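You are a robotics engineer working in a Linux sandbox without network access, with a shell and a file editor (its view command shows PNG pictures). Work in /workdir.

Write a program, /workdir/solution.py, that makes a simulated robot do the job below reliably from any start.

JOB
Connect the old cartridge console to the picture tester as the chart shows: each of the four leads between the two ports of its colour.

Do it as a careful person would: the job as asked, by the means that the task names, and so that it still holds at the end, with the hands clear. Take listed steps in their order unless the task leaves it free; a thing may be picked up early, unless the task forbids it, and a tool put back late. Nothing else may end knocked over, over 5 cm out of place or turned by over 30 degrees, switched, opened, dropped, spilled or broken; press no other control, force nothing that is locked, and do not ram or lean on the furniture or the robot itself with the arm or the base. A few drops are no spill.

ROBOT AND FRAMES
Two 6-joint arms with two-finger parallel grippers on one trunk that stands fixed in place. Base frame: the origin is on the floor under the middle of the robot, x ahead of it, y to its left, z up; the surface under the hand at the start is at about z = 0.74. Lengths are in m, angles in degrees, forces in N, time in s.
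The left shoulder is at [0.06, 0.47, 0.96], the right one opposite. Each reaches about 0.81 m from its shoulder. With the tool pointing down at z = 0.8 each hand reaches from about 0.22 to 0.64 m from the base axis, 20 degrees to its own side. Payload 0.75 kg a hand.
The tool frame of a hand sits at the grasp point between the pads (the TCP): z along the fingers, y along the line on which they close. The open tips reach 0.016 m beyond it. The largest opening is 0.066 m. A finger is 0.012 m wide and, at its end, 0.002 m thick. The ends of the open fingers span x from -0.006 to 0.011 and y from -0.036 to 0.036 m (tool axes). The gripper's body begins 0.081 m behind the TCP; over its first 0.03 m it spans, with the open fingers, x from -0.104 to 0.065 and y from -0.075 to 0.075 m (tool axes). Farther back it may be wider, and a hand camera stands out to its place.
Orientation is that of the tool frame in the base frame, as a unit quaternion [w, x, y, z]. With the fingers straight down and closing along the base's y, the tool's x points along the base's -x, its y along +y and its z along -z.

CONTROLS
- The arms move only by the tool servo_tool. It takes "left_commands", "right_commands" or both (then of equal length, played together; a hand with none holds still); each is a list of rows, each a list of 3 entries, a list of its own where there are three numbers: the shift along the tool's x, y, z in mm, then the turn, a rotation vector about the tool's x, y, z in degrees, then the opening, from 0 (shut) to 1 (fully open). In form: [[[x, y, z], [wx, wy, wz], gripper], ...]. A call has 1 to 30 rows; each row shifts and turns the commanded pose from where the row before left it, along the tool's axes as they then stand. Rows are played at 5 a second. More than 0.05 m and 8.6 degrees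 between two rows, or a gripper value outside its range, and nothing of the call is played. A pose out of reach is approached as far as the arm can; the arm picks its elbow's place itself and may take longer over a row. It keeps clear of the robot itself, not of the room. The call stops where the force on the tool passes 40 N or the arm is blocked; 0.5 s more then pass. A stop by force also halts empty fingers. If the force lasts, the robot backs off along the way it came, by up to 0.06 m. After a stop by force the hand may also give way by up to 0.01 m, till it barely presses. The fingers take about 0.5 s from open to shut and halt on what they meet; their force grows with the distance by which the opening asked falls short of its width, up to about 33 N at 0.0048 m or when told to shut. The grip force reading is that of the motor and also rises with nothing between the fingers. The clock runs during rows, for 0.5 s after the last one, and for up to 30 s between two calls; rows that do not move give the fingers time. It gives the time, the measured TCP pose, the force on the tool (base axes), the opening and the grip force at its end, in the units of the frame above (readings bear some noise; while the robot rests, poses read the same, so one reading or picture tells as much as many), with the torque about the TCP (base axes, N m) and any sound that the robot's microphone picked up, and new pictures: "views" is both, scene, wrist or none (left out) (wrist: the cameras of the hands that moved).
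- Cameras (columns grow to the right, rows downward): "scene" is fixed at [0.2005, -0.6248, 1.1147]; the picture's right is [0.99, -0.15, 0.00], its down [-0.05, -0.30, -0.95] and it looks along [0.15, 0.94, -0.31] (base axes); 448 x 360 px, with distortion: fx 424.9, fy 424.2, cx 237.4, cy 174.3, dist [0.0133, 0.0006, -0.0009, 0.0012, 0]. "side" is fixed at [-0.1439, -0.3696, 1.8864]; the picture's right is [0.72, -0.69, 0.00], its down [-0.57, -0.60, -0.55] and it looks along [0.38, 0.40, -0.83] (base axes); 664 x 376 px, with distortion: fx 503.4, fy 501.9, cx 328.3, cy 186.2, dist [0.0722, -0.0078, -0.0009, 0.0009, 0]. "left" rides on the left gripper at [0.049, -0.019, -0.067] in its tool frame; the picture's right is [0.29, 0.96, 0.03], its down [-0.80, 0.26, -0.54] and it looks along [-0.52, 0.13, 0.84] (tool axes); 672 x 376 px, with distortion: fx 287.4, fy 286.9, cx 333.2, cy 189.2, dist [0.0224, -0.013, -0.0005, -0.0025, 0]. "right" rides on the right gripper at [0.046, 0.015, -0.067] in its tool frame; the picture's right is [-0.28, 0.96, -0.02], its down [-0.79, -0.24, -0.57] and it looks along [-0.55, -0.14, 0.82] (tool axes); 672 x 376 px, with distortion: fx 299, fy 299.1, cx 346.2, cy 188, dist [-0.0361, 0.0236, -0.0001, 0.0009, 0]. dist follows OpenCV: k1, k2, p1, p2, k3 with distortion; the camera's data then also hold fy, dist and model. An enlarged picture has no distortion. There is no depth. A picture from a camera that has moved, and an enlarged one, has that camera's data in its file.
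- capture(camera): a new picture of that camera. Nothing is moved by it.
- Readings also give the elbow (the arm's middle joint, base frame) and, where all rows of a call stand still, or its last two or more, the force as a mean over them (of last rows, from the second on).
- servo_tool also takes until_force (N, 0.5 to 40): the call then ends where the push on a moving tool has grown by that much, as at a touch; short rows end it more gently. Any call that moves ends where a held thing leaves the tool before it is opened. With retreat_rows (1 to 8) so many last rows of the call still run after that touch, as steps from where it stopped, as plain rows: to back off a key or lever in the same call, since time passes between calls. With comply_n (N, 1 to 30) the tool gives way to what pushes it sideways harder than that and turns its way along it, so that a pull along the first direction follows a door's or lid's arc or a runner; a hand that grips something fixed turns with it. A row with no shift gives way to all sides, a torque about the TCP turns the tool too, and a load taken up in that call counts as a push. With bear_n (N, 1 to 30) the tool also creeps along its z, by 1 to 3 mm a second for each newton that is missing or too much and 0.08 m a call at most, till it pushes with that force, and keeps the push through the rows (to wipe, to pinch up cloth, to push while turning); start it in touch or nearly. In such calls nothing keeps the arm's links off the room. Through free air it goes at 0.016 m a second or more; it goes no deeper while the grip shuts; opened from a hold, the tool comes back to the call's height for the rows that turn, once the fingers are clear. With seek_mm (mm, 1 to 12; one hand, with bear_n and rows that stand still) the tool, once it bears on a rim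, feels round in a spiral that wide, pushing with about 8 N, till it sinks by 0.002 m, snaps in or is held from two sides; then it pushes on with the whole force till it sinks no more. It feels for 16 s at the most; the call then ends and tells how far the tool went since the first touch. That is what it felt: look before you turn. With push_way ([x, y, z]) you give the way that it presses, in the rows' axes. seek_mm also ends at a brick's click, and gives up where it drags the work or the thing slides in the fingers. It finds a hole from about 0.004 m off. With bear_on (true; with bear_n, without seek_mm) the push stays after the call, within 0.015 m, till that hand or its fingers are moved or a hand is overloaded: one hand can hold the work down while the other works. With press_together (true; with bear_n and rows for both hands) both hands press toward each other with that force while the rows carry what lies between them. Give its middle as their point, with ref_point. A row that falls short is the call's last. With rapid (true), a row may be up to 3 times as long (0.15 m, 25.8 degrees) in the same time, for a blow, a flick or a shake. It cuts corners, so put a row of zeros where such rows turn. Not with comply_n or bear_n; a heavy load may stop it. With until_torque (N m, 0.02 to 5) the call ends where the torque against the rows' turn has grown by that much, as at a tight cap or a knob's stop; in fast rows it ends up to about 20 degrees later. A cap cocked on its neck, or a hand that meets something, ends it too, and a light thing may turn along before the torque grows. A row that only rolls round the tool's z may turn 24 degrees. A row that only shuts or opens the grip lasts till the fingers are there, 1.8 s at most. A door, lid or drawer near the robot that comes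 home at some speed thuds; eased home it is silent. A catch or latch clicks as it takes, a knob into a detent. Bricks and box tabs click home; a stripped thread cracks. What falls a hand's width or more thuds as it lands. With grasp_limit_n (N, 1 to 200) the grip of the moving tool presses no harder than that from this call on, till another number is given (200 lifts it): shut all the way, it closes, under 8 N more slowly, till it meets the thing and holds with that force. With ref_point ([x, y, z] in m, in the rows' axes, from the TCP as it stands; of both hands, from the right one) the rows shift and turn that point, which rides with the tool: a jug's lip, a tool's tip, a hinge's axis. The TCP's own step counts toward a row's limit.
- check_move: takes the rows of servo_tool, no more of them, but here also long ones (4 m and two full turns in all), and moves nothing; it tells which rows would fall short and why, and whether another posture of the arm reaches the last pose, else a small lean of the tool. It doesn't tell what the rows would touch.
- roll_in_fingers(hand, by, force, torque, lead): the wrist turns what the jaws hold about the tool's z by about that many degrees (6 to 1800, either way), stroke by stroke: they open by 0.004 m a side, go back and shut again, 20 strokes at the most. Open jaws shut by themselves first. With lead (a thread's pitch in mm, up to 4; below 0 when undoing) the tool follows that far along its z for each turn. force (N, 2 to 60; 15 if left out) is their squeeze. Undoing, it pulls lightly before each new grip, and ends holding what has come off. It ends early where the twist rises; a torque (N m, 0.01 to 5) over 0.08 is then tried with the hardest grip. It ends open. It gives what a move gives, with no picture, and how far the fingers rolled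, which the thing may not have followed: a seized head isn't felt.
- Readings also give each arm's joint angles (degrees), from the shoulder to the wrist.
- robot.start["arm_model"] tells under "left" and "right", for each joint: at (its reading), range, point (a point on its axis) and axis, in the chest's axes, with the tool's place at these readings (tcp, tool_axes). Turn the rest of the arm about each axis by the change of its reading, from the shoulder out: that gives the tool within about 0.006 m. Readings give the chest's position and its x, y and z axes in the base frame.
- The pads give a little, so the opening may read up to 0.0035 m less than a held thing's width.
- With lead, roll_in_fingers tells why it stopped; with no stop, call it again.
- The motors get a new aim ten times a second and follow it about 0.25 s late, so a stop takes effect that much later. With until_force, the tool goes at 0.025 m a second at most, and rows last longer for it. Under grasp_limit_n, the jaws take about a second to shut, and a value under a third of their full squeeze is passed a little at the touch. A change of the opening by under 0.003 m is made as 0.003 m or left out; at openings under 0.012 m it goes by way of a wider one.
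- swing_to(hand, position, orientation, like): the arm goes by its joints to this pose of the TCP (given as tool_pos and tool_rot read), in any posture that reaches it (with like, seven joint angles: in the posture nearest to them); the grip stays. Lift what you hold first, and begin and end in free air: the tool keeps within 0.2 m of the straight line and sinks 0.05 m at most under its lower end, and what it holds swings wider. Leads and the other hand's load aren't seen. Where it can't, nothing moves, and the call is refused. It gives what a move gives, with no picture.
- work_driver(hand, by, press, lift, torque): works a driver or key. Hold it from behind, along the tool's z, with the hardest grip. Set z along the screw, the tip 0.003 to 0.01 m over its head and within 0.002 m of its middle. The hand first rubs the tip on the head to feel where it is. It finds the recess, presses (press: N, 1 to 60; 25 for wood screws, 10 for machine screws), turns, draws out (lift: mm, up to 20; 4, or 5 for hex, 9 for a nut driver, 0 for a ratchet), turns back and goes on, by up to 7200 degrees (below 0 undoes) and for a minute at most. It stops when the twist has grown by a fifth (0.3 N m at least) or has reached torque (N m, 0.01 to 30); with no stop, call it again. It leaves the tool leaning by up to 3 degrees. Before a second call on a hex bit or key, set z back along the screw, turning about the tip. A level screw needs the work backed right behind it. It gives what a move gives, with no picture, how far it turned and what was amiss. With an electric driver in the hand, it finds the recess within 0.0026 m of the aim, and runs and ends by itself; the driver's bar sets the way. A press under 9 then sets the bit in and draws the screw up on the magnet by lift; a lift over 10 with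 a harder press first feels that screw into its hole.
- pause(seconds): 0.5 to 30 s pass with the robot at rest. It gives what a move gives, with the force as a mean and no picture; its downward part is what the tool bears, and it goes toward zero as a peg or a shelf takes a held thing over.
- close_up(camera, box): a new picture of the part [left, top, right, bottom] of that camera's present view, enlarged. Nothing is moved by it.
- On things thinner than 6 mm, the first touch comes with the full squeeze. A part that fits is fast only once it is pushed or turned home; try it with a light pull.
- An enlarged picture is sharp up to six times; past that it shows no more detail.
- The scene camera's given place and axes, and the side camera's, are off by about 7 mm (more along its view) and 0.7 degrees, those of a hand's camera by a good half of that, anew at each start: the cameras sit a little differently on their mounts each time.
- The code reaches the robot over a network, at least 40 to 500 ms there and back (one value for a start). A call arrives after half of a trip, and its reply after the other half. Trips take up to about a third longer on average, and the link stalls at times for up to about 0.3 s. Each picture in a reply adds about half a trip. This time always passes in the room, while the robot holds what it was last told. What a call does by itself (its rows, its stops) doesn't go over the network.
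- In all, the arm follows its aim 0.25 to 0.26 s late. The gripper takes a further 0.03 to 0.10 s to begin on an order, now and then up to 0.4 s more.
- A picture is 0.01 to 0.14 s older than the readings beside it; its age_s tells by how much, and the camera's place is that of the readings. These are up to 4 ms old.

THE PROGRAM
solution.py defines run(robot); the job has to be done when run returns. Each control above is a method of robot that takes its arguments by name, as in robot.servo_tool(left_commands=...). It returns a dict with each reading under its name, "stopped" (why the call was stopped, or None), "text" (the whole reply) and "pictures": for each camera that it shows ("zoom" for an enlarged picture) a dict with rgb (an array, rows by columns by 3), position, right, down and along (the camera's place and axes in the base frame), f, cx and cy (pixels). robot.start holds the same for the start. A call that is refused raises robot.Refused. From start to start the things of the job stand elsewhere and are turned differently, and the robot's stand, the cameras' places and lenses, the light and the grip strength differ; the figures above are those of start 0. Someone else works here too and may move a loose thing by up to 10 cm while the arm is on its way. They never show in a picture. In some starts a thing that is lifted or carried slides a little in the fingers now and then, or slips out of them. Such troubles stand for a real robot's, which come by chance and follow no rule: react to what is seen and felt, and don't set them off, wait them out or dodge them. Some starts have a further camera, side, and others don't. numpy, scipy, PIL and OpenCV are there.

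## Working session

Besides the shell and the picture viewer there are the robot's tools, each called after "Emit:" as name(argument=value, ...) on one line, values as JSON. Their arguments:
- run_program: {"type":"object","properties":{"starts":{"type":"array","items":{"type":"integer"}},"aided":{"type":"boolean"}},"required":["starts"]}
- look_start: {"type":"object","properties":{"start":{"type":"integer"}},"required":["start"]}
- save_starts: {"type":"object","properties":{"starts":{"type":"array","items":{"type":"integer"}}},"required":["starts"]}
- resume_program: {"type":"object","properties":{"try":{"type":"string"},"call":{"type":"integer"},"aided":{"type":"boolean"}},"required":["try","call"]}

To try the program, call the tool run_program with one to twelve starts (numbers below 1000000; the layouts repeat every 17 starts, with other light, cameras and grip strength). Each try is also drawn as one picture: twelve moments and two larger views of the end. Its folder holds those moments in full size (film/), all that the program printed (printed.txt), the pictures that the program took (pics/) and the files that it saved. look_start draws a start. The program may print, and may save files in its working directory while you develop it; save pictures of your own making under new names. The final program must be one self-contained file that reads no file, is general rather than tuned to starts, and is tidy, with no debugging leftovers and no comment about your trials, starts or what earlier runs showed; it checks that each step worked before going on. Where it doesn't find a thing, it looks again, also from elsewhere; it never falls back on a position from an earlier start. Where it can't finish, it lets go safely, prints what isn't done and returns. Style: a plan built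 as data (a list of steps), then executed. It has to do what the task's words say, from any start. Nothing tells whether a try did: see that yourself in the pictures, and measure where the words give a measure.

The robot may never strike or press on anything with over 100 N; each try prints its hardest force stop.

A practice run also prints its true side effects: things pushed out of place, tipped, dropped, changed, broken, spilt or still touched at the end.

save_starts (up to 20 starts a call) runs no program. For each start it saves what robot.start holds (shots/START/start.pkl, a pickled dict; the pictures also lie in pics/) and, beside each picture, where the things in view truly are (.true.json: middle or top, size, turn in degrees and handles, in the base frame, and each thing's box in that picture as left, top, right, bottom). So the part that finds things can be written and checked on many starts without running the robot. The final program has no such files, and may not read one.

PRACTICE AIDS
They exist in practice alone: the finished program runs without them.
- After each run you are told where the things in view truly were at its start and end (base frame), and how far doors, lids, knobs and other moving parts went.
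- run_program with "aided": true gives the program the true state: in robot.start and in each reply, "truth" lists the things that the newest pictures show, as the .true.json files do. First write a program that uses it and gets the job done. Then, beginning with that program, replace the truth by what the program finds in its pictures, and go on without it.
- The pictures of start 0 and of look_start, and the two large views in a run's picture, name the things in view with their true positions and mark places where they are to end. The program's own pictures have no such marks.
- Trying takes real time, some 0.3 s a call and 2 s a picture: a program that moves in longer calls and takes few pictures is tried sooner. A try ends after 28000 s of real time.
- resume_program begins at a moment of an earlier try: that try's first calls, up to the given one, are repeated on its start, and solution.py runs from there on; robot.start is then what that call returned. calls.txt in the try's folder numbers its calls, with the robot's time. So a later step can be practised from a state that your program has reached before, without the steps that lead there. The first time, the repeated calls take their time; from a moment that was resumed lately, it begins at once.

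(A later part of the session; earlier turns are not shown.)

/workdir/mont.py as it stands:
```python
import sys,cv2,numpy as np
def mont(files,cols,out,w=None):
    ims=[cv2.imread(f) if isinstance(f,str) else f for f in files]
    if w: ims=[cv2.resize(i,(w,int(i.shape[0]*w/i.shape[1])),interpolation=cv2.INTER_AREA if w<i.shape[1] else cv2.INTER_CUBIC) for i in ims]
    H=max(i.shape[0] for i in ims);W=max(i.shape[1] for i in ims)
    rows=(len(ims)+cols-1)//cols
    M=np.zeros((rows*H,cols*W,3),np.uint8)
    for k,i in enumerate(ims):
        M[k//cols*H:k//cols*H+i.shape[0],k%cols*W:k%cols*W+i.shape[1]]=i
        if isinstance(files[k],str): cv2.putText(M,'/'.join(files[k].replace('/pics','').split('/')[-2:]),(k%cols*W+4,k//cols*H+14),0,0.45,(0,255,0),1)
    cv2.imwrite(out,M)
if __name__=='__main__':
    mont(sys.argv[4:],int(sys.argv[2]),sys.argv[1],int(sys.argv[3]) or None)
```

View /workdir/v/a.png

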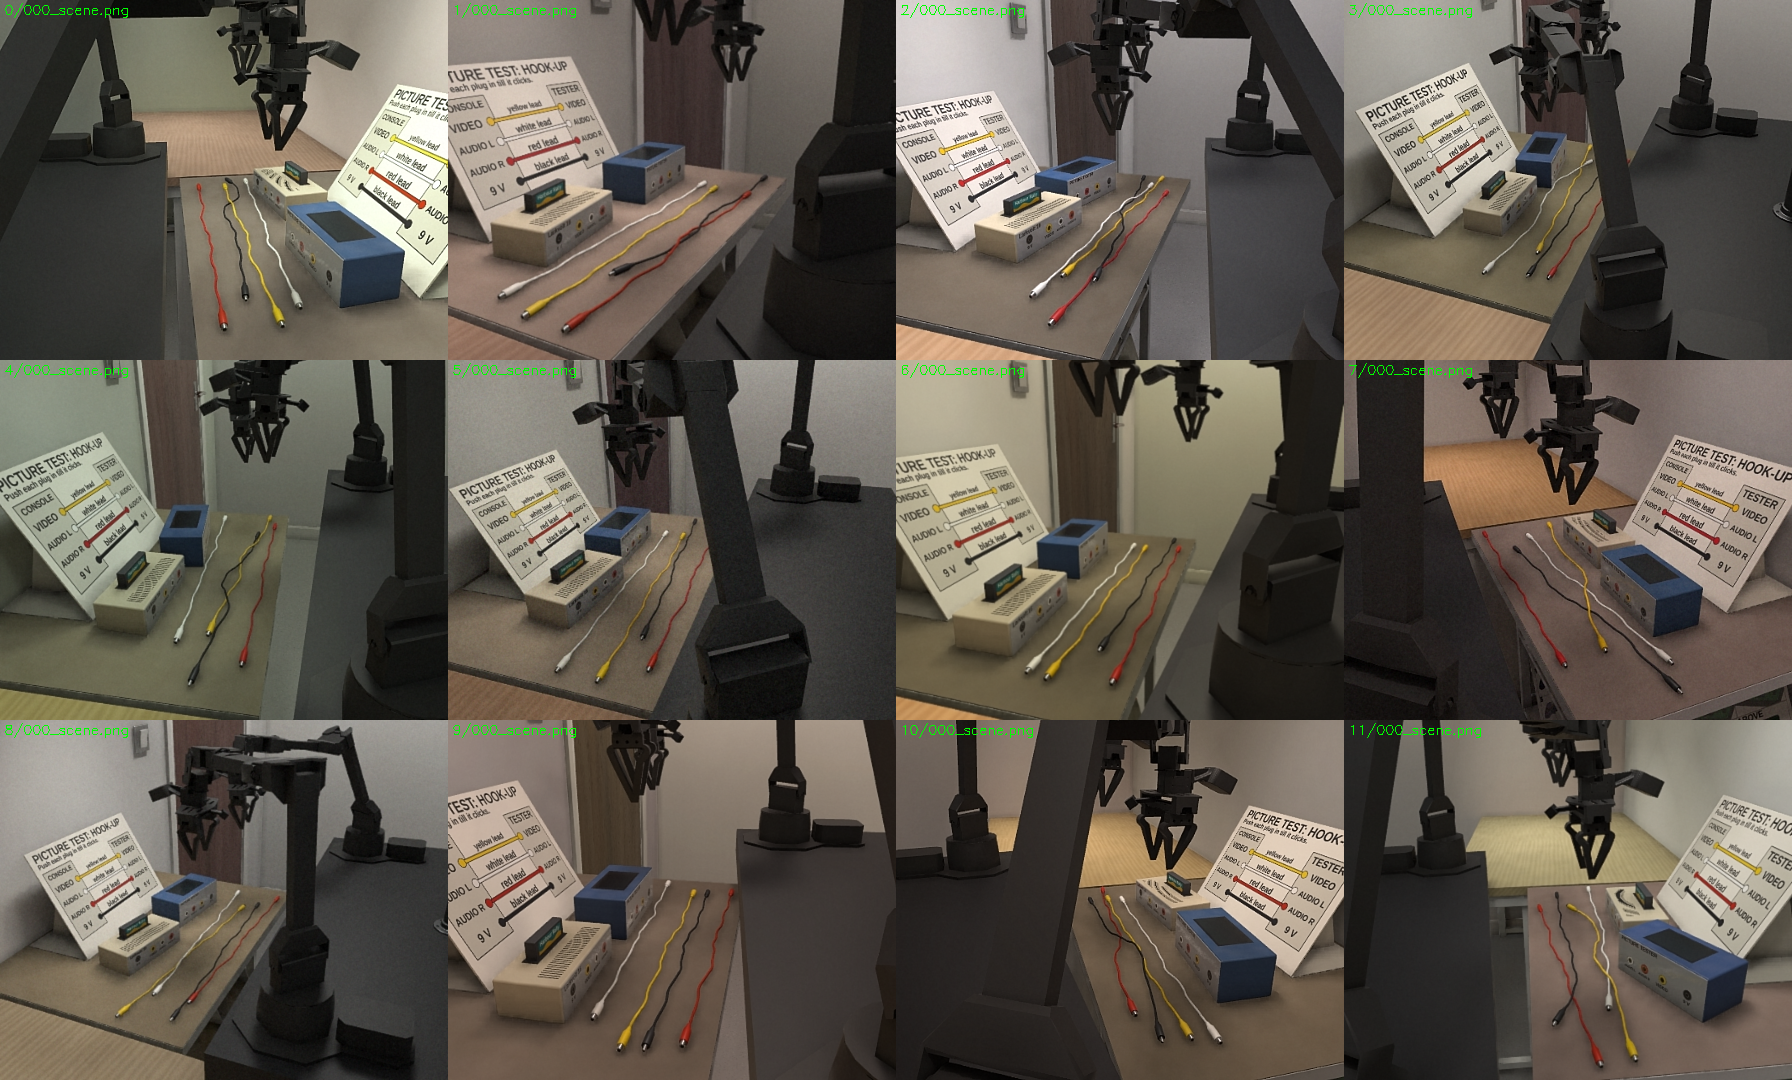

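View /workdir/v/b.png

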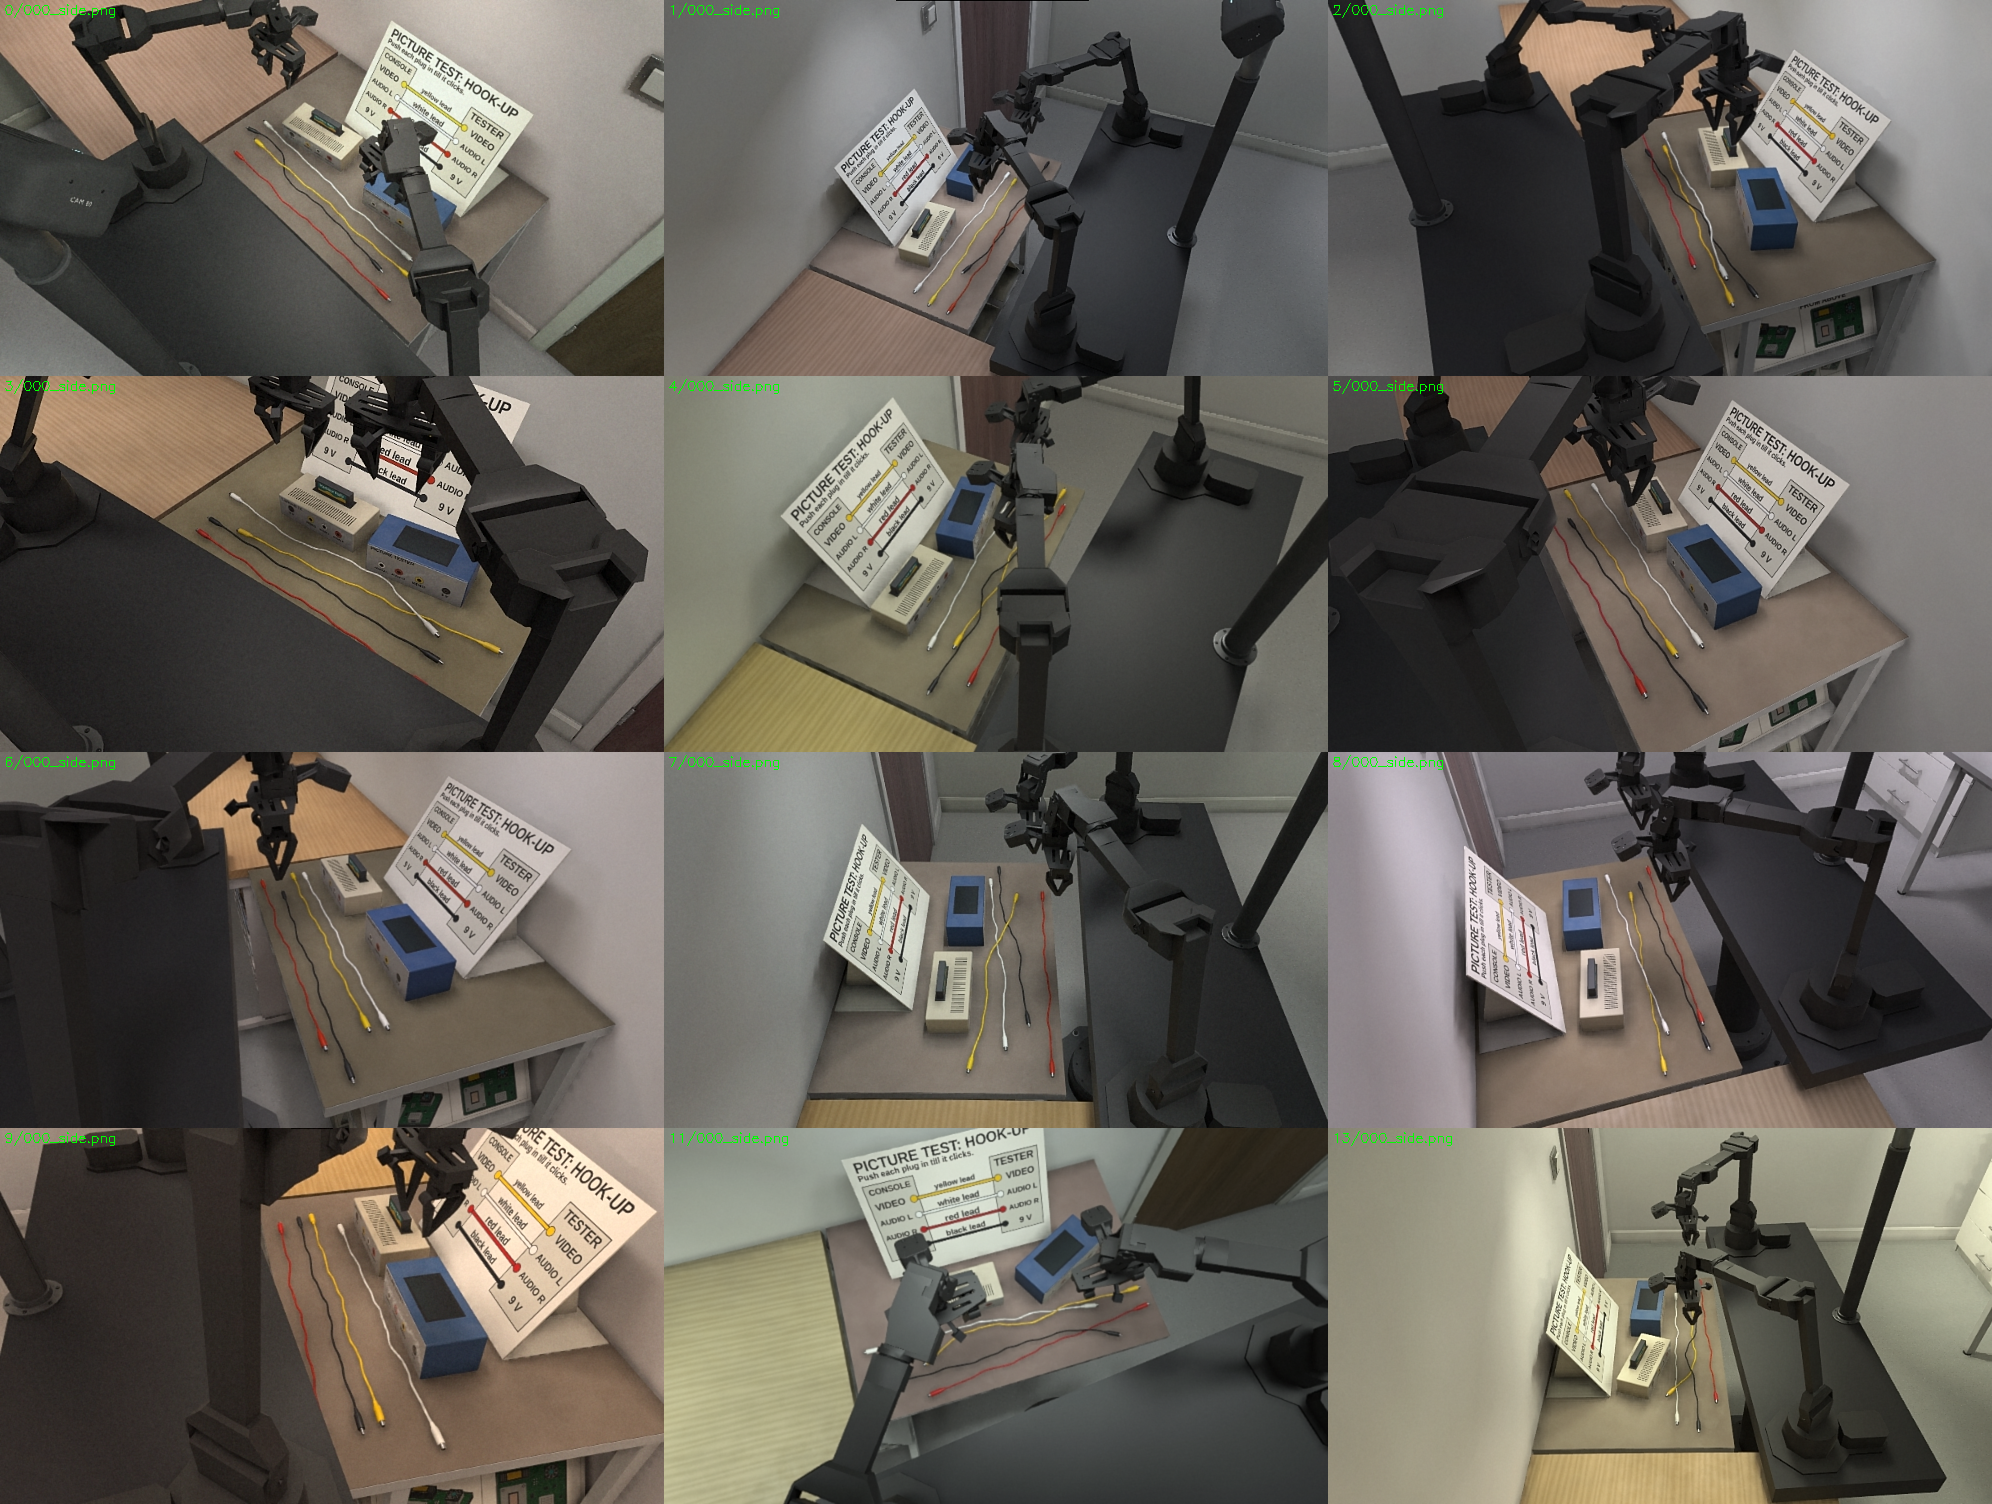

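View /workdir/v/c.png

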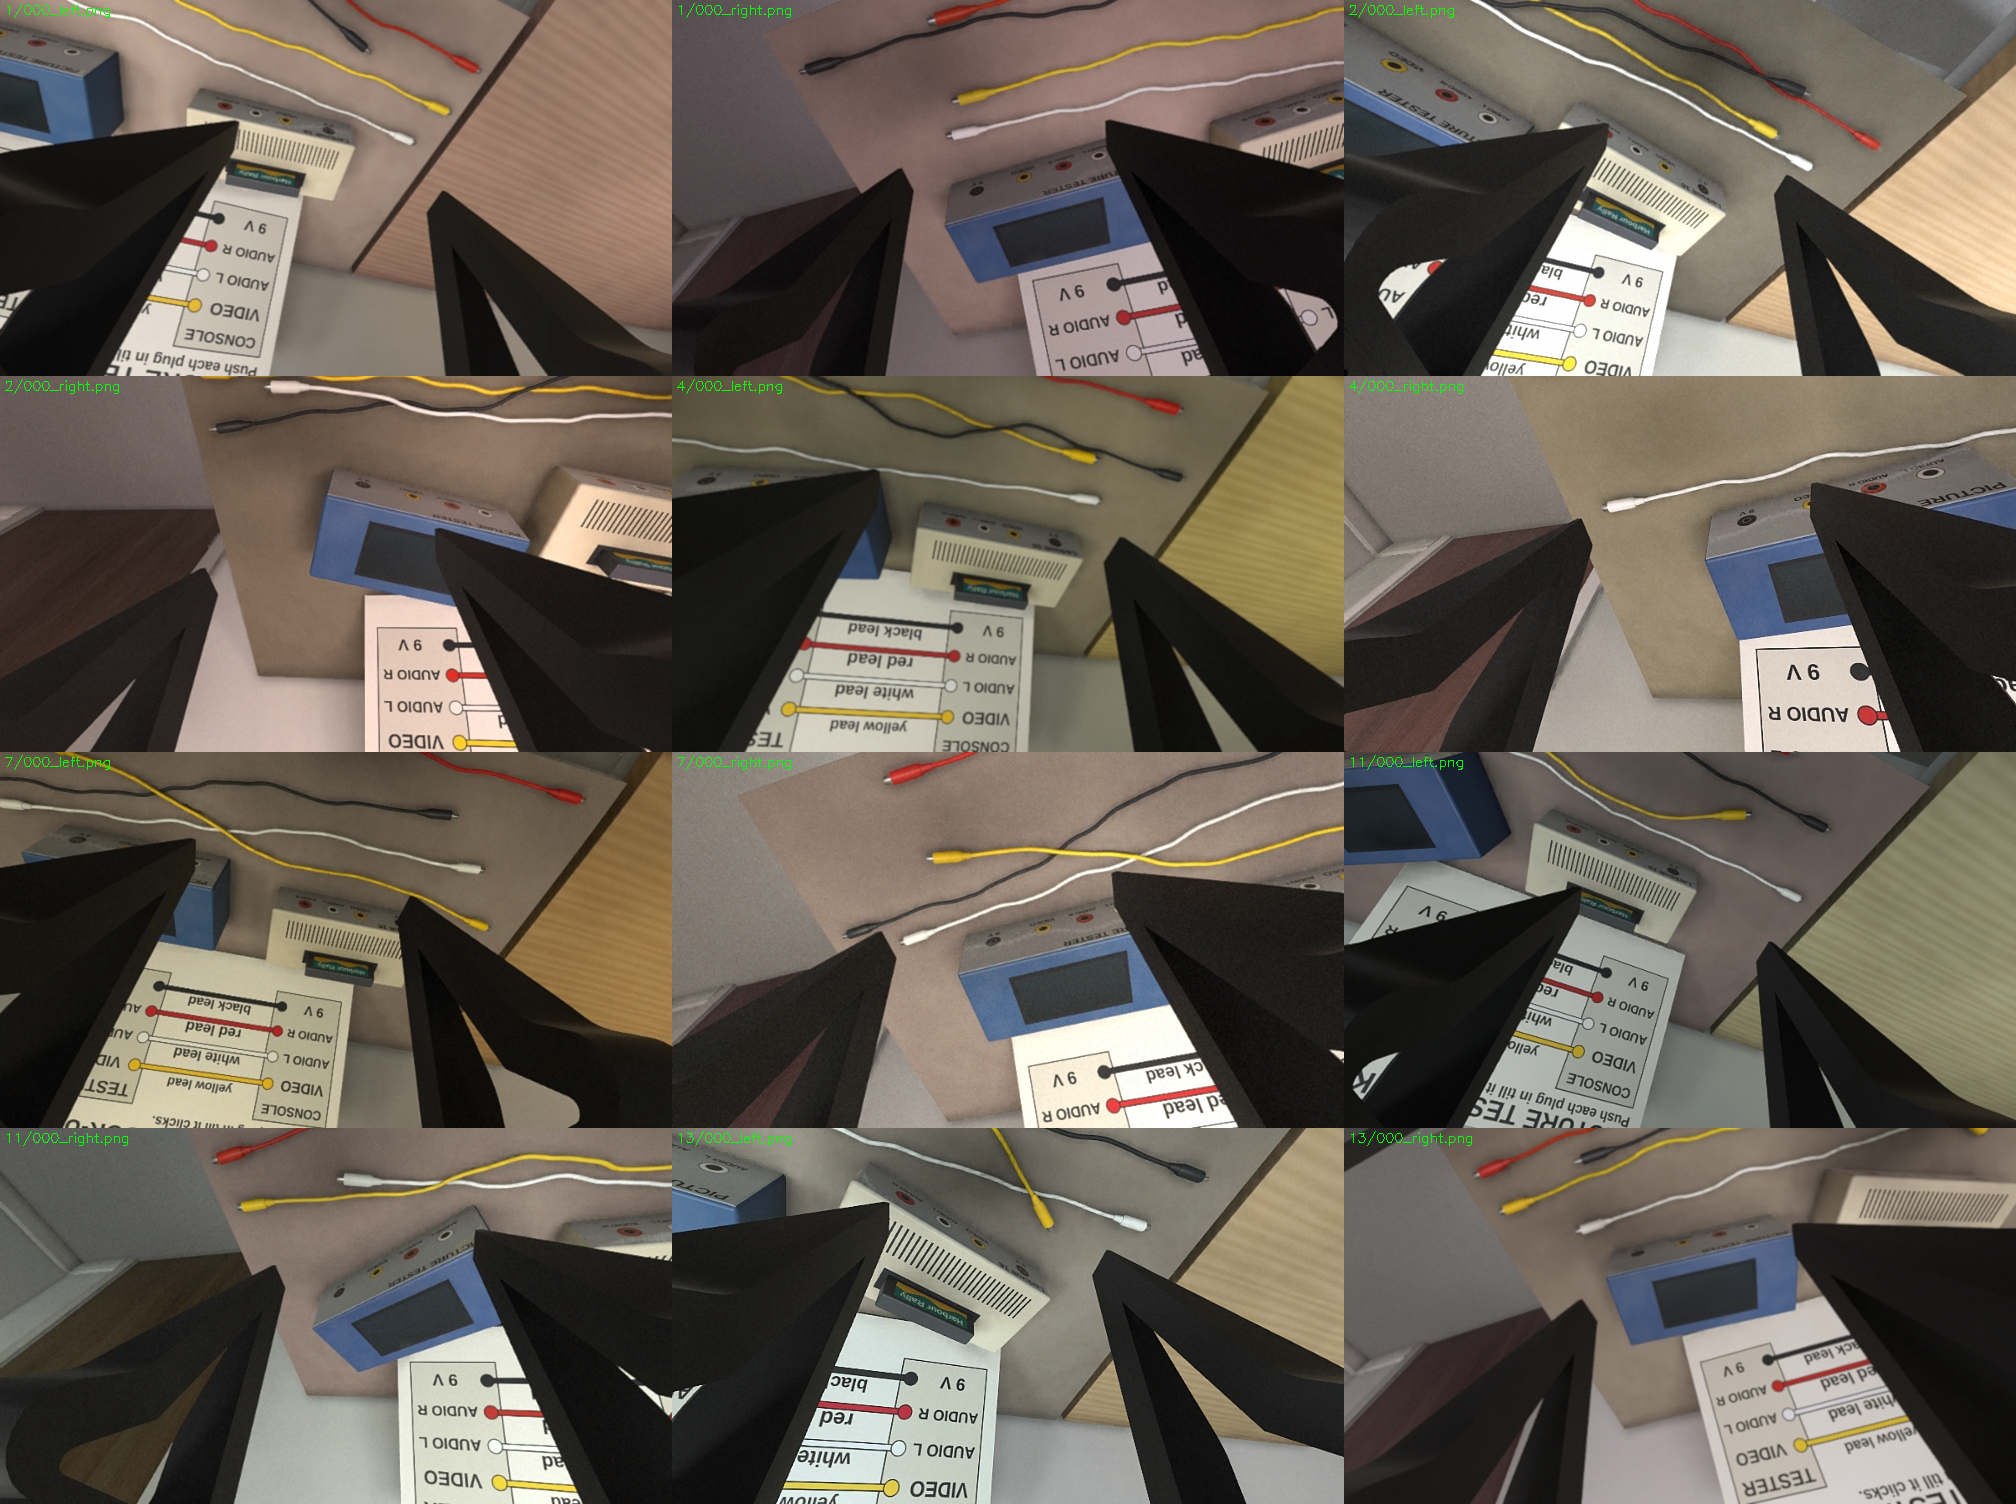

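```bash
cd /workdir; mkdir -p dev; cat > dev/base.py <<'E'
import pickle, numpy as np, cv2
from scipy.spatial.transform import Rotation as Rot
np.set_printoptions(precision=4, suppress=True, linewidth=200)
def qmat(q): return Rot.from_quat([q[1],q[2],q[3],q[0]]).as_matrix()
DOWN=np.diag([-1.,1,-1])
def ori(yaw=0,tilt=0,roll=0):
    # yaw about base z; tilt>0: fingers lean to point ahead (toward tool -x side)
    return Rot.from_euler('z',yaw,degrees=True).as_matrix()@Rot.from_euler('x',roll,degrees=True).as_matrix()@Rot.from_euler('y',-tilt,degrees=True).as_matrix()@DOWN
LOG=[]
class B:
    def __init__(s,robot):
        s.r=robot; s.last=robot.start; s.n=0
    def pose(s,h): return np.array(s.last[h+'_tool_pos']),qmat(s.last[h+'_tool_rot'])
    def servo(s,h,rows,**k):
        s.last=s.r.servo_tool(**{h+'_commands':rows},**k); return s.last
    def rows(s,p0,R0,p1,R1,g,step=0.03,ang=7):
        rv=Rot.from_matrix(R0.T@R1).as_rotvec()
        n=int(max(1,np.ceil(np.linalg.norm(p1-p0)/step),np.ceil(np.degrees(np.linalg.norm(rv))/ang)))
        out=[];R=R0
        for i in range(n):
            out.append([(R.T@(p1-p0)/n*1000).tolist(),np.degrees(rv/n).tolist(),g]); R=R@Rot.from_rotvec(rv/n).as_matrix()
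        return out
    def show(s,h,tag=''):
        l=s.last;p,R=s.pose(h)
        print(tag,'t',l['t'],'p',p,'rv',np.degrees(Rot.from_matrix(R@DOWN).as_rotvec()).round(1),'F',l[h+'_contact_force'],'w',l[h+'_gripper_width'],'gf',l[h+'_grip_force'],'stop',l['stopped'])
    def save(s,tag,res):
        pickle.dump(res,open(f'{s.n:03d}_{tag}.pkl','wb')); s.n+=1
E
cat > dev/e1.py <<'E'
def run(robot):
    b=B(robot);h='right'
    print(robot.start.keys()); print(robot.start['truth'])
    print([a for a in dir(robot) if not a.startswith('_')])
    b.show(h,'start')
    Z=[[0,0,0],[0,0,0],1]
    for i in range(3):
        r=b.servo(h,[Z]);b.show(h,'zero')
    print(r['text'])
    for ax in range(3):
        for sg in (1,-1):
            for i in range(6):
                d=[0,0,0];d[ax]=sg*1.0
                b.servo(h,[[d,[0,0,0],1]]);b.show(h,f'{d}')
    p,R=b.pose(h)
    p1=np.array([0.36,-0.015,0.81]);R1=ori(7,25)
    b.servo(h,b.rows(p,R,p1,R1,1));b.show(h,'look')
    for i in range(2):
        r=b.servo(h,[Z]);b.show(h,'zero')
    r=robot.capture(camera='right');b.save('cap',r);print(r['text'])
    r=robot.close_up(camera='right',box=[168,94,504,282]);b.save('zoom',r);print(r['text']);print({k:(v if k!='rgb' else v.shape) for k,v in r['pictures']['zoom'].items()})
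    r=robot.close_up(camera='right',box=[0,0,672,376]);b.save('zoom',r);print({k:(v if k!='rgb' else v.shape) for k,v in r['pictures']['zoom'].items()})
    r=robot.close_up(camera='right',box=[280,100,400,220]);b.save('zoom',r);print({k:(v if k!='rgb' else v.shape) for k,v in r['pictures']['zoom'].items()})
    h='left'
    p,R=b.pose(h)
    p1=np.array([0.36,0.31,0.80]);R1=ori(8,25)
    b.servo(h,b.rows(p,R,p1,R1,1));b.show(h,'look')
    r=robot.capture(camera='left');b.save('cap',r)
    r=robot.close_up(camera='left',box=[168,94,504,282]);b.save('zoom',r)
    r=robot.check_move(left_commands=[[[0,0,-100],[0,0,0],1],[[0,0,0],[0,0,180],1]]);print(r)
E
cat dev/base.py dev/e1.py > solution.py
```

```text
(no output)
```

Emit:
run_program(starts=[0], aided=true)

```text
start 0: the program ran to its end; ended at 40 s after 50 calls; force stops 0; side effects: none; picture: runs/002_start0/film.png
truly, at the start (base frame, m): red lead middle [0.257, 0.157, 0.742]; red plug middle [0.259, 0.441, 0.745], turned 0.0 degrees; red plug middle [0.255, -0.126, 0.745], turned 0.0 degrees; black lead middle [0.322, 0.216, 0.742]; black plug middle [0.345, 0.488, 0.745], turned 18.0 degrees; black plug middle [0.297, -0.063, 0.745], turned -6.0 degrees; yellow lead middle [0.331, 0.152, 0.743]; yellow plug middle [0.328, 0.435, 0.745], turned 0.0 degrees; yellow plug middle [0.334, -0.131, 0.745], turned 1.0 degrees; white lead middle [0.381, 0.189, 0.742]; white plug middle [0.391, 0.472, 0.745], turned -2.0 degrees; white plug middle [0.371, -0.095, 0.745], turned -2.0 degrees; picture tester middle [0.465, -0.009, 0.782], turned -83.0 degrees; old cartridge console middle [0.465, 0.316, 0.786], turned -82.0 degrees; wiring chart middle [0.663, 0.103, 0.881], turned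 -91.0 degrees
truly, at the end (base frame, m): red lead middle [0.257, 0.157, 0.742]; red plug middle [0.259, 0.441, 0.745], turned 0.0 degrees; red plug middle [0.255, -0.126, 0.745], turned 0.0 degrees; black lead middle [0.322, 0.216, 0.742]; black plug middle [0.345, 0.488, 0.745], turned 18.0 degrees; black plug middle [0.297, -0.063, 0.745], turned -6.0 degrees; yellow lead middle [0.331, 0.152, 0.743]; yellow plug middle [0.328, 0.435, 0.745], turned 0.0 degrees; yellow plug middle [0.334, -0.131, 0.745], turned 1.0 degrees; white lead middle [0.381, 0.189, 0.742]; white plug middle [0.391, 0.472, 0.745], turned -2.0 degrees; white plug middle [0.371, -0.095, 0.745], turned -2.0 degrees; old cartridge console middle [0.465, 0.316, 0.786], turned -82.0 degrees; picture tester middle [0.465, -0.009, 0.782], turned -83.0 degrees; wiring chart middle [0.663, 0.103, 0.881], turned -91.0 degrees
39.4 p [0.3644 0.3101 0.8073] rv [  1.3 -25.3   8.9] F [0.7, -1.1, 0.6] w 0.0659 gf 0.1 stop None
{'stopped': None, 'text': 'every row is in reach', 'every row is in reach': '', 'truth': [{'name': 'red lead', 'centre': [0.257, 0.157, 0.742], 'corners': [[0.259, 0.419, 0.745], [0.255, -0.105, 0.745], [0.255, -0.105, 0.745], [0.259, 0.419, 0.745]], 'top_z': 0.745}, {'name': 'red plug', 'centre': [0.259, 0.441, 0.745], 'size': [0.012, 0.012, 0.047], 'yaw': 0.0, 'tilt': 90, 'foot_top_z': [0.738, 0.753]}, {'name': 'red plug', 'centre': [0.255, -0.126, 0.745], 'size': [0.012, 0.012, 0.047], 'yaw': 0.0, 'tilt': 90, 'foot_top_z': [0.738, 0.753]}, {'name': 'black lead', 'centre': [0.322, 0.216, 0.742], 'corners': [[0.3, -0.041, 0.745], [0.3, -0.041, 0.745], [0.352, 0.467, 0.745], [0.352, 0.467, 0.745]], 'top_z': 0.745}, {'name': 'black plug', 'centre': [0.345, 0.488, 0.745], 'size': [0.012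, 0.012, 0.048], 'yaw': 18.0, 'tilt': 90, 'foot_top_z': [0.738, 0.753]}, {'name': 'black plug', 'centre': [0.297, -0.063, 0.745], 'size': [0.012, 0.012, 0.048], 'yaw': -6.0, 'tilt': 90, 'foot_top_z': [0.738, 0.753]}, {'name': 'yellow lead', 'centre': [0.331, 0.152, 0.743], 'corners': [[0.328, 0.414, 0.745], [0.333, -0.11, 0.745], [0.333, -0.11, 0.745], [0.328, 0.414, 0.745]], 'top_z': 0.746}, {'name': 'yellow plug', 'centre': [0.328, 0.435, 0.745], 'size': [0.012, 0.012, 0.047], 'yaw': 0.0, 'tilt': 90, 'foot_top_z': [0.738, 0.753]}, {'name': 'yellow plug', 'centre': [0.334, -0.131, 0.745], 'size': [0.012, 0.012, 0.047], 'yaw': 1.0, 'tilt': 90, 'foot_top_z': [0.738, 0.753]}, {'name': 'white lead', 'centre': [0.381, 0.189, 0.742], 'corners': [[0.372, -0.073, 0.745], [0.372, -0.073, 0.745], [0.39, 0.45, 0.745], [0.39, 0.45, 0.745]], 'top_z': 0.745}, {'name': 'white plug', 'centre': [0.391, 0.472, 0.745], 'size': [0.012, 0.012, 0.047], 'yaw': -2.0, 'tilt': 90, 'foot_top_z': [0.738, 0.753]}, {'name': 'white plug', 'centre': [0.371, -0.095, 0.745], 'size': [0.012, 0.012, 0.047], 'yaw': -2.0, 'tilt': 90, 'foot_top_z': [0.738, 0.753]}, {'name': 'old cartridge console', 'centre': [0.465, 0.316, 0.786], 'size': [0.215, 0.103, 0.092], 'yaw': -82.0, 'tilt': 0, 'foot_top_z': [0.74, 0.832]}, {'name': 'picture tester', 'centre': [0.465, -0.009, 0.782], 'size': [0.215, 0.103, 0.083], 'yaw': -83.0, 'tilt': 0, 'foot_top_z': [0.74, 0.823]}, {'name': 'wiring chart', 'centre': [0.663, 0.103, 0.881], 'size': [0.445, 0.204, 0.281], 'yaw': -91.0, 'tilt': 0, 'foot_top_z': [0.74, 1.021]}], 'pictures': {}}
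```

```bash
cd /workdir; ls -R runs/002_start0 | head -60; cut -c1-420 runs/002_start0/printed.txt | grep -v "^\[{'name"; head -5 runs/002_start0/calls.txt | cut -c1-300
```

```text
runs/002_start0:
000_cap.pkl
001_zoom.pkl
002_zoom.pkl
003_zoom.pkl
004_cap.pkl
005_zoom.pkl
calls.txt
film
film.png
pics
printed.txt
solution.py

runs/002_start0/film:
00_0s.png
01_6s.png
02_6s.png
03_12s.png
04_17s.png
05_23s.png
06_23s.png
07_29s.png
08_35s.png
09_40s.png
10_40s.png
11_40s.png

runs/002_start0/pics:
000_left.json
000_left.png
000_right.json
000_right.png
000_scene.json
000_scene.png
000_side.json
000_side.png
049_right.json
049_right.png
050_zoom.json
050_zoom.png
051_zoom.json
051_zoom.png
052_zoom.json
052_zoom.png
054_left.json
054_left.png
055_zoom.json
055_zoom.png
dict_keys(['stopped', 'text', 't', 'left_tool_pos', 'left_tool_rot', 'left_contact_force', 'left_ft_torque', 'left_gripper_width', 'left_grip_force', 'left_joint angles', 'left_elbow', 'right_tool_pos', 'right_tool_rot', 'right_contact_force', 'right_ft_torque', 'right_gripper_width', 'right_grip_force', 'right_joint angles', 'right_elbow', 'chest position', 'chest axes', 'truth', 'pictures', 'arm_model'])
['Refused', 'start']
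start t 0.0 p [ 0.3518 -0.0212  0.9825] rv [-0.9  0.6  0.2] F [0.0, -1.0, -0.3] w 0.0659 gf 0.0 stop None
zero t 0.8 p [ 0.3517 -0.0208  0.9817] rv [-0.8  0.6  0.2] F [2.2, 4.9, 2.4] w 0.0659 gf 0.1 stop None
zero t 1.6 p [ 0.3517 -0.0208  0.9817] rv [-0.8  0.6  0.2] F [3.2, 4.5, 2.5] w 0.0659 gf 0.0 stop None
zero t 2.5 p [ 0.3517 -0.0208  0.9817] rv [-0.8  0.6  0.2] F [2.4, 4.5, 2.6] w 0.0659 gf 0.1 stop None
t: 2.5
left_tool_pos: [0.3618, 0.3458, 1.0545]
left_tool_rot: [-0.008, 0.001, 1.0, 0.004]
left_contact_force: [0.4, 0.0, 0.1]
left_mean force: [-0.11, 0.01, 0.6]
left_ft_torque: [-0.02, 0.03, 0.01]
left_gripper_width: 0.0659
left_grip_force: 0.2
left_joint angles: [22.4, -5.6, 0.0, 97.6, 0.0, 89.1, 22.3]
left_elbow: [0.088, 0.459, 1.2639]
right_tool_pos: [0.3517, -0.0208, 0.9817]
right_tool_rot: [-0.005, -0.002, 1.0, -0.007]
right_contact_force: [2.4, 4.5, 2.6]
right_mean force: [3.02, 4.83, 1.54]
right_ft_torque: [-0.14, 0.03, -0.02]
right_gripper_width: 0.0659
right_grip_force: 0.1
right_joint angles: [57.0, 40.8, 0.0, 42.8, 0.1, 97.4, 56.8]
right_elbow: [0.191, -0.268, 1.1481]
right joints allow a turn about the tool's z of: [110.0, -230.0]
chest position: [-0.0, 0.0, 0.9602]
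chest axes: [[1.0, 0.0, 0.0], [0.0, 1.0, 0.0], [0.0, 0.0, 1.0]]
[1.0, 0, 0] t 3.3 p [ 0.3517 -0.0208  0.9817] rv [-0.8  0.6  0.2] F [2.6, 4.0, 1.9] w 0.0659 gf 0.1 stop None
[1.0, 0, 0] t 4.1 p [ 0.3516 -0.0214  0.98  ] rv [-1.   0.7  0.2] F [1.7, 4.1, 1.2] w 0.0659 gf 0.1 stop None
[1.0, 0, 0] t 4.9 p [ 0.3514 -0.0218  0.9775] rv [-1.3  0.8  0.1] F [3.8, 4.9, 2.0] w 0.0659 gf 0.1 stop None
[1.0, 0, 0] t 5.8 p [ 0.3486 -0.0214  0.9741] rv [-1.6  1.   0.2] F [4.8, 7.0, 1.4] w 0.0659 gf 0.2 stop None
[1.0, 0, 0] t 6.6 p [ 0.3484 -0.0216  0.9739] rv [-1.6  1.1  0.1] F [5.3, 7.3, 2.7] w 0.0659 gf 0.0 stop None
[1.0, 0, 0] t 7.5 p [ 0.3476 -0.0209  0.974 ] rv [-1.6  1.1  0.2] F [3.5, 6.9, 0.7] w 0.0659 gf 0.0 stop None
[-1.0, 0, 0] t 8.3 p [ 0.3476 -0.0209  0.974 ] rv [-1.6  1.1  0.2] F [4.9, 7.1, 0.6] w 0.0659 gf 0.0 stop None
[-1.0, 0, 0] t 9.1 p [ 0.3477 -0.0209  0.9741] rv [-1.6  1.1  0.2] F [0.1, 1.1, -0.7] w 0.0659 gf 0.0 stop None
[-1.0, 0, 0] t 9.9 p [ 0.3474 -0.0212  0.9741] rv [-1.7  1.1  0.2] F [-0.7, -1.5, -2.0] w 0.0659 gf 0.1 stop None
[-1.0, 0, 0] t 10.8 p [ 0.3479 -0.0207  0.9765] rv [-1.5  1.   0.2] F [-2.8, -2.7, -1.7] w 0.0659 gf 0.0 stop None
[-1.0, 0, 0] t 11.6 p [ 0.3484 -0.021   0.9765] rv [-1.5  1.   0.1] F [-1.3, -2.7, -2.0] w 0.0659 gf 0.2 stop None
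[-1.0, 0, 0] t 12.4 p [ 0.35   -0.0202  0.9816] rv [-1.   0.7  0.1] F [-3.7, -5.2, -2.6] w 0.0659 gf 0.2 stop None
[0, 1.0, 0] t 13.3 p [ 0.3501 -0.0202  0.9817] rv [-1.   0.7  0.1] F [-2.1, -2.7, -1.8] w 0.0659 gf 0.1 stop None
[0, 1.0, 0] t 14.1 p [ 0.3503 -0.0197  0.9832] rv [-0.8  0.5  0.1] F [-4.0, -5.8, -2.2] w 0.0659 gf 0.0 stop None
[0, 1.0, 0] t 14.9 p [ 0.3503 -0.0197  0.9832] rv [-0.8  0.5  0.1] F [-3.8, -5.7, -2.5] w 0.0659 gf 0.0 stop None
[0, 1.0, 0] t 15.8 p [ 0.3512 -0.0184  0.9841] rv [-0.7  0.5  0.1] F [-3.9, -6.5, -2.9] w 0.0659 gf 0.1 stop None
[0, 1.0, 0] t 16.6 p [ 0.3515 -0.0177  0.9857] rv [-0.7  0.5  0.1] F [-3.8, -6.4, -2.9] w 0.0659 gf 0.1 stop None
[0, 1.0, 0] t 17.4 p [ 0.352  -0.0174  0.985 ] rv [-0.7  0.5  0.1] F [-3.8, -6.8, -2.4] w 0.0659 gf 0.1 stop None
[0, -1.0, 0] t 18.3 p [ 0.352  -0.0175  0.985 ] rv [-0.7  0.5  0.1] F [-3.7, -5.3, -2.4] w 0.0659 gf 0.2 stop None
[0, -1.0, 0] t 19.1 p [ 0.352  -0.0175  0.985 ] rv [-0.7  0.5  0.1] F [1.0, 0.6, 0.7] w 0.0659 gf 0.2 stop None
[0, -1.0, 0] t 20.0 p [ 0.3517 -0.0178  0.9835] rv [-0.9  0.6  0.1] F [2.1, 1.9, 1.3] w 0.0659 gf 0.0 stop None
[0, -1.0, 0] t 20.9 p [ 0.3512 -0.0183  0.9819] rv [-1.   0.7  0.1] F [3.9, 4.7, 1.5] w 0.0659 gf 0.0 stop None
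[0, -1.0, 0] t 21.7 p [ 0.3512 -0.0183  0.9819] rv [-1.   0.7  0.1] F [3.0, 5.2, 2.2] w 0.0659 gf 0.1 stop None
[0, -1.0, 0] t 22.7 p [ 0.3506 -0.0195  0.9754] rv [-1.5  1.   0.2] F [4.6, 6.1, 1.8] w 0.0659 gf 0.1 stop None
[0, 0, 1.0] t 23.5 p [ 0.3509 -0.0198  0.9746] rv [-1.5  1.   0.1] F [5.0, 8.0, 1.5] w 0.0659 gf 0.1 stop None
[0, 0, 1.0] t 24.3 p [ 0.351  -0.0199  0.9731] rv [-1.6  1.1  0.1] F [5.0, 8.0, 2.0] w 0.0659 gf 0.0 stop None
[0, 0, 1.0] t 25.2 p [ 0.3508 -0.0201  0.9712] rv [-1.7  1.1  0.1] F [4.6, 8.0, 1.2] w 0.0659 gf 0.1 stop None
[0, 0, 1.0] t 26.0 p [ 0.3505 -0.0204  0.9699] rv [-1.7  1.1  0.1] F [5.0, 8.1, 1.4] w 0.0659 gf 0.1 stop None
[0, 0, 1.0] t 26.8 p [ 0.3506 -0.0203  0.97  ] rv [-1.7  1.1  0.1] F [2.0, 4.7, 0.1] w 0.0659 gf 0.2 stop None
[0, 0, 1.0] t 27.7 p [ 0.351  -0.0198  0.9699] rv [-1.6  1.   0.1] F [3.3, 6.5, 0.8] w 0.0659 gf 0.0 stop None
[0, 0, -1.0] t 28.5 p [ 0.351  -0.0199  0.97  ] rv [-1.6  1.1  0.1] F [0.1, 1.1, -1.9] w 0.0659 gf 0.0 stop None
[0, 0, -1.0] t 29.4 p [ 0.3509 -0.02    0.9699] rv [-1.6  1.1  0.1] F [3.8, 6.3, 1.4] w 0.0659 gf 0.0 stop None
[0, 0, -1.0] t 30.2 p [ 0.3507 -0.0203  0.97  ] rv [-1.7  1.1  0.1] F [1.1, 2.7, -0.3] w 0.0659 gf 0.1 stop None
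[0, 0, -1.0] t 31.1 p [ 0.3507 -0.0203  0.9699] rv [-1.7  1.1  0.1] F [1.7, 2.9, -1.5] w 0.0659 gf 0.1 stop None
[0, 0, -1.0] t 31.9 p [ 0.3504 -0.021   0.9699] rv [-1.8  1.3  0.1] F [0.5, 2.2, -1.9] w 0.0659 gf 0.0 stop None
[0, 0, -1.0] t 32.7 p [ 0.3503 -0.0211  0.9699] rv [-1.8  1.3  0.1] F [0.1, -0.3, -1.8] w 0.0659 gf 0.2 stop None
look t 34.5 p [ 0.3657 -0.0079  0.8298] rv [  3.  -25.7   6.5] F [0.5, 0.7, 1.0] w 0.0659 gf 0.2 stop None
zero t 35.4 p [ 0.3664 -0.0077  0.8299] rv [  3.  -25.9   6.6] F [0.9, 1.0, 1.4] w 0.0659 gf 0.1 stop None
zero t 36.2 p [ 0.3664 -0.0077  0.8299] rv [  3.  -25.9   6.6] F [0.2, 0.6, 0.7] w 0.0659 gf 0.1 stop None
taken
1.98 times; it has an f, cx and cy of its own
{'position': array([ 0.2941, -0.0023,  0.8711]), 'right': array([0.1227, 0.9788, 0.1638]), 'down': array([ 0.4831, -0.2031,  0.8517]), 'along': array([ 0.8669, -0.0254, -0.4978]), 'f': 591.3, 'cx': 357.2, 'cy': 188.6, 'age_s': 0.032, 'rgb': (378, 672, 3)}
{'position': array([ 0.2941, -0.0023,  0.8711]), 'right': array([0.1227, 0.9788, 0.1638]), 'down': array([ 0.4831, -0.2031,  0.8517]), 'along': array([ 0.8669, -0.0254, -0.4978]), 'f': 296.8, 'cx': 346.5, 'cy': 188.6, 'age_s': 0.045, 'rgb': (378, 672, 3)}
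{'position': array([ 0.2941, -0.0023,  0.8711]), 'right': array([0.1227, 0.9788, 0.1638]), 'down': array([ 0.4831, -0.2031,  0.8517]), 'along': array([ 0.8669, -0.0254, -0.4978]), 'f': 937.1, 'cx': 355.7, 'cy': 276.9, 'age_s': 0.036, 'rgb': (378, 672, 3)}
look t 39.4 p [0.3644 0.3101 0.8073] rv [  1.3 -25.3   8.9] F [0.7, -1.1, 0.6] w 0.0659 gf 0.1 stop None
{'stopped': None, 'text': 'every row is in reach', 'every row is in reach': '', 'truth': [{'name': 'red lead', 'centre': [0.257, 0.157, 0.742], 'corners': [[0.259, 0.419, 0.745], [0.255, -0.105, 0.745], [0.255, -0.105, 0.745], [0.259, 0.419, 0.745]], 'top_z': 0.745}, {'name': 'red plug', 'centre': [0.259, 0.441, 0.745], 'size': [0.012, 0.012, 0.047], 'yaw': 0.0, 'tilt': 90, 'foot_top_z': [0.738, 0.753]}, {'name': 're
1 0.8 s servo_tool
2 1.6 s servo_tool
3 2.5 s servo_tool
4 3.3 s servo_tool
5 4.1 s servo_tool
```

```bash
cd /workdir; python3 mont.py v/a.png 2 0 runs/002_start0/pics/0{49,5}*.png
```

```text
(no output)
```

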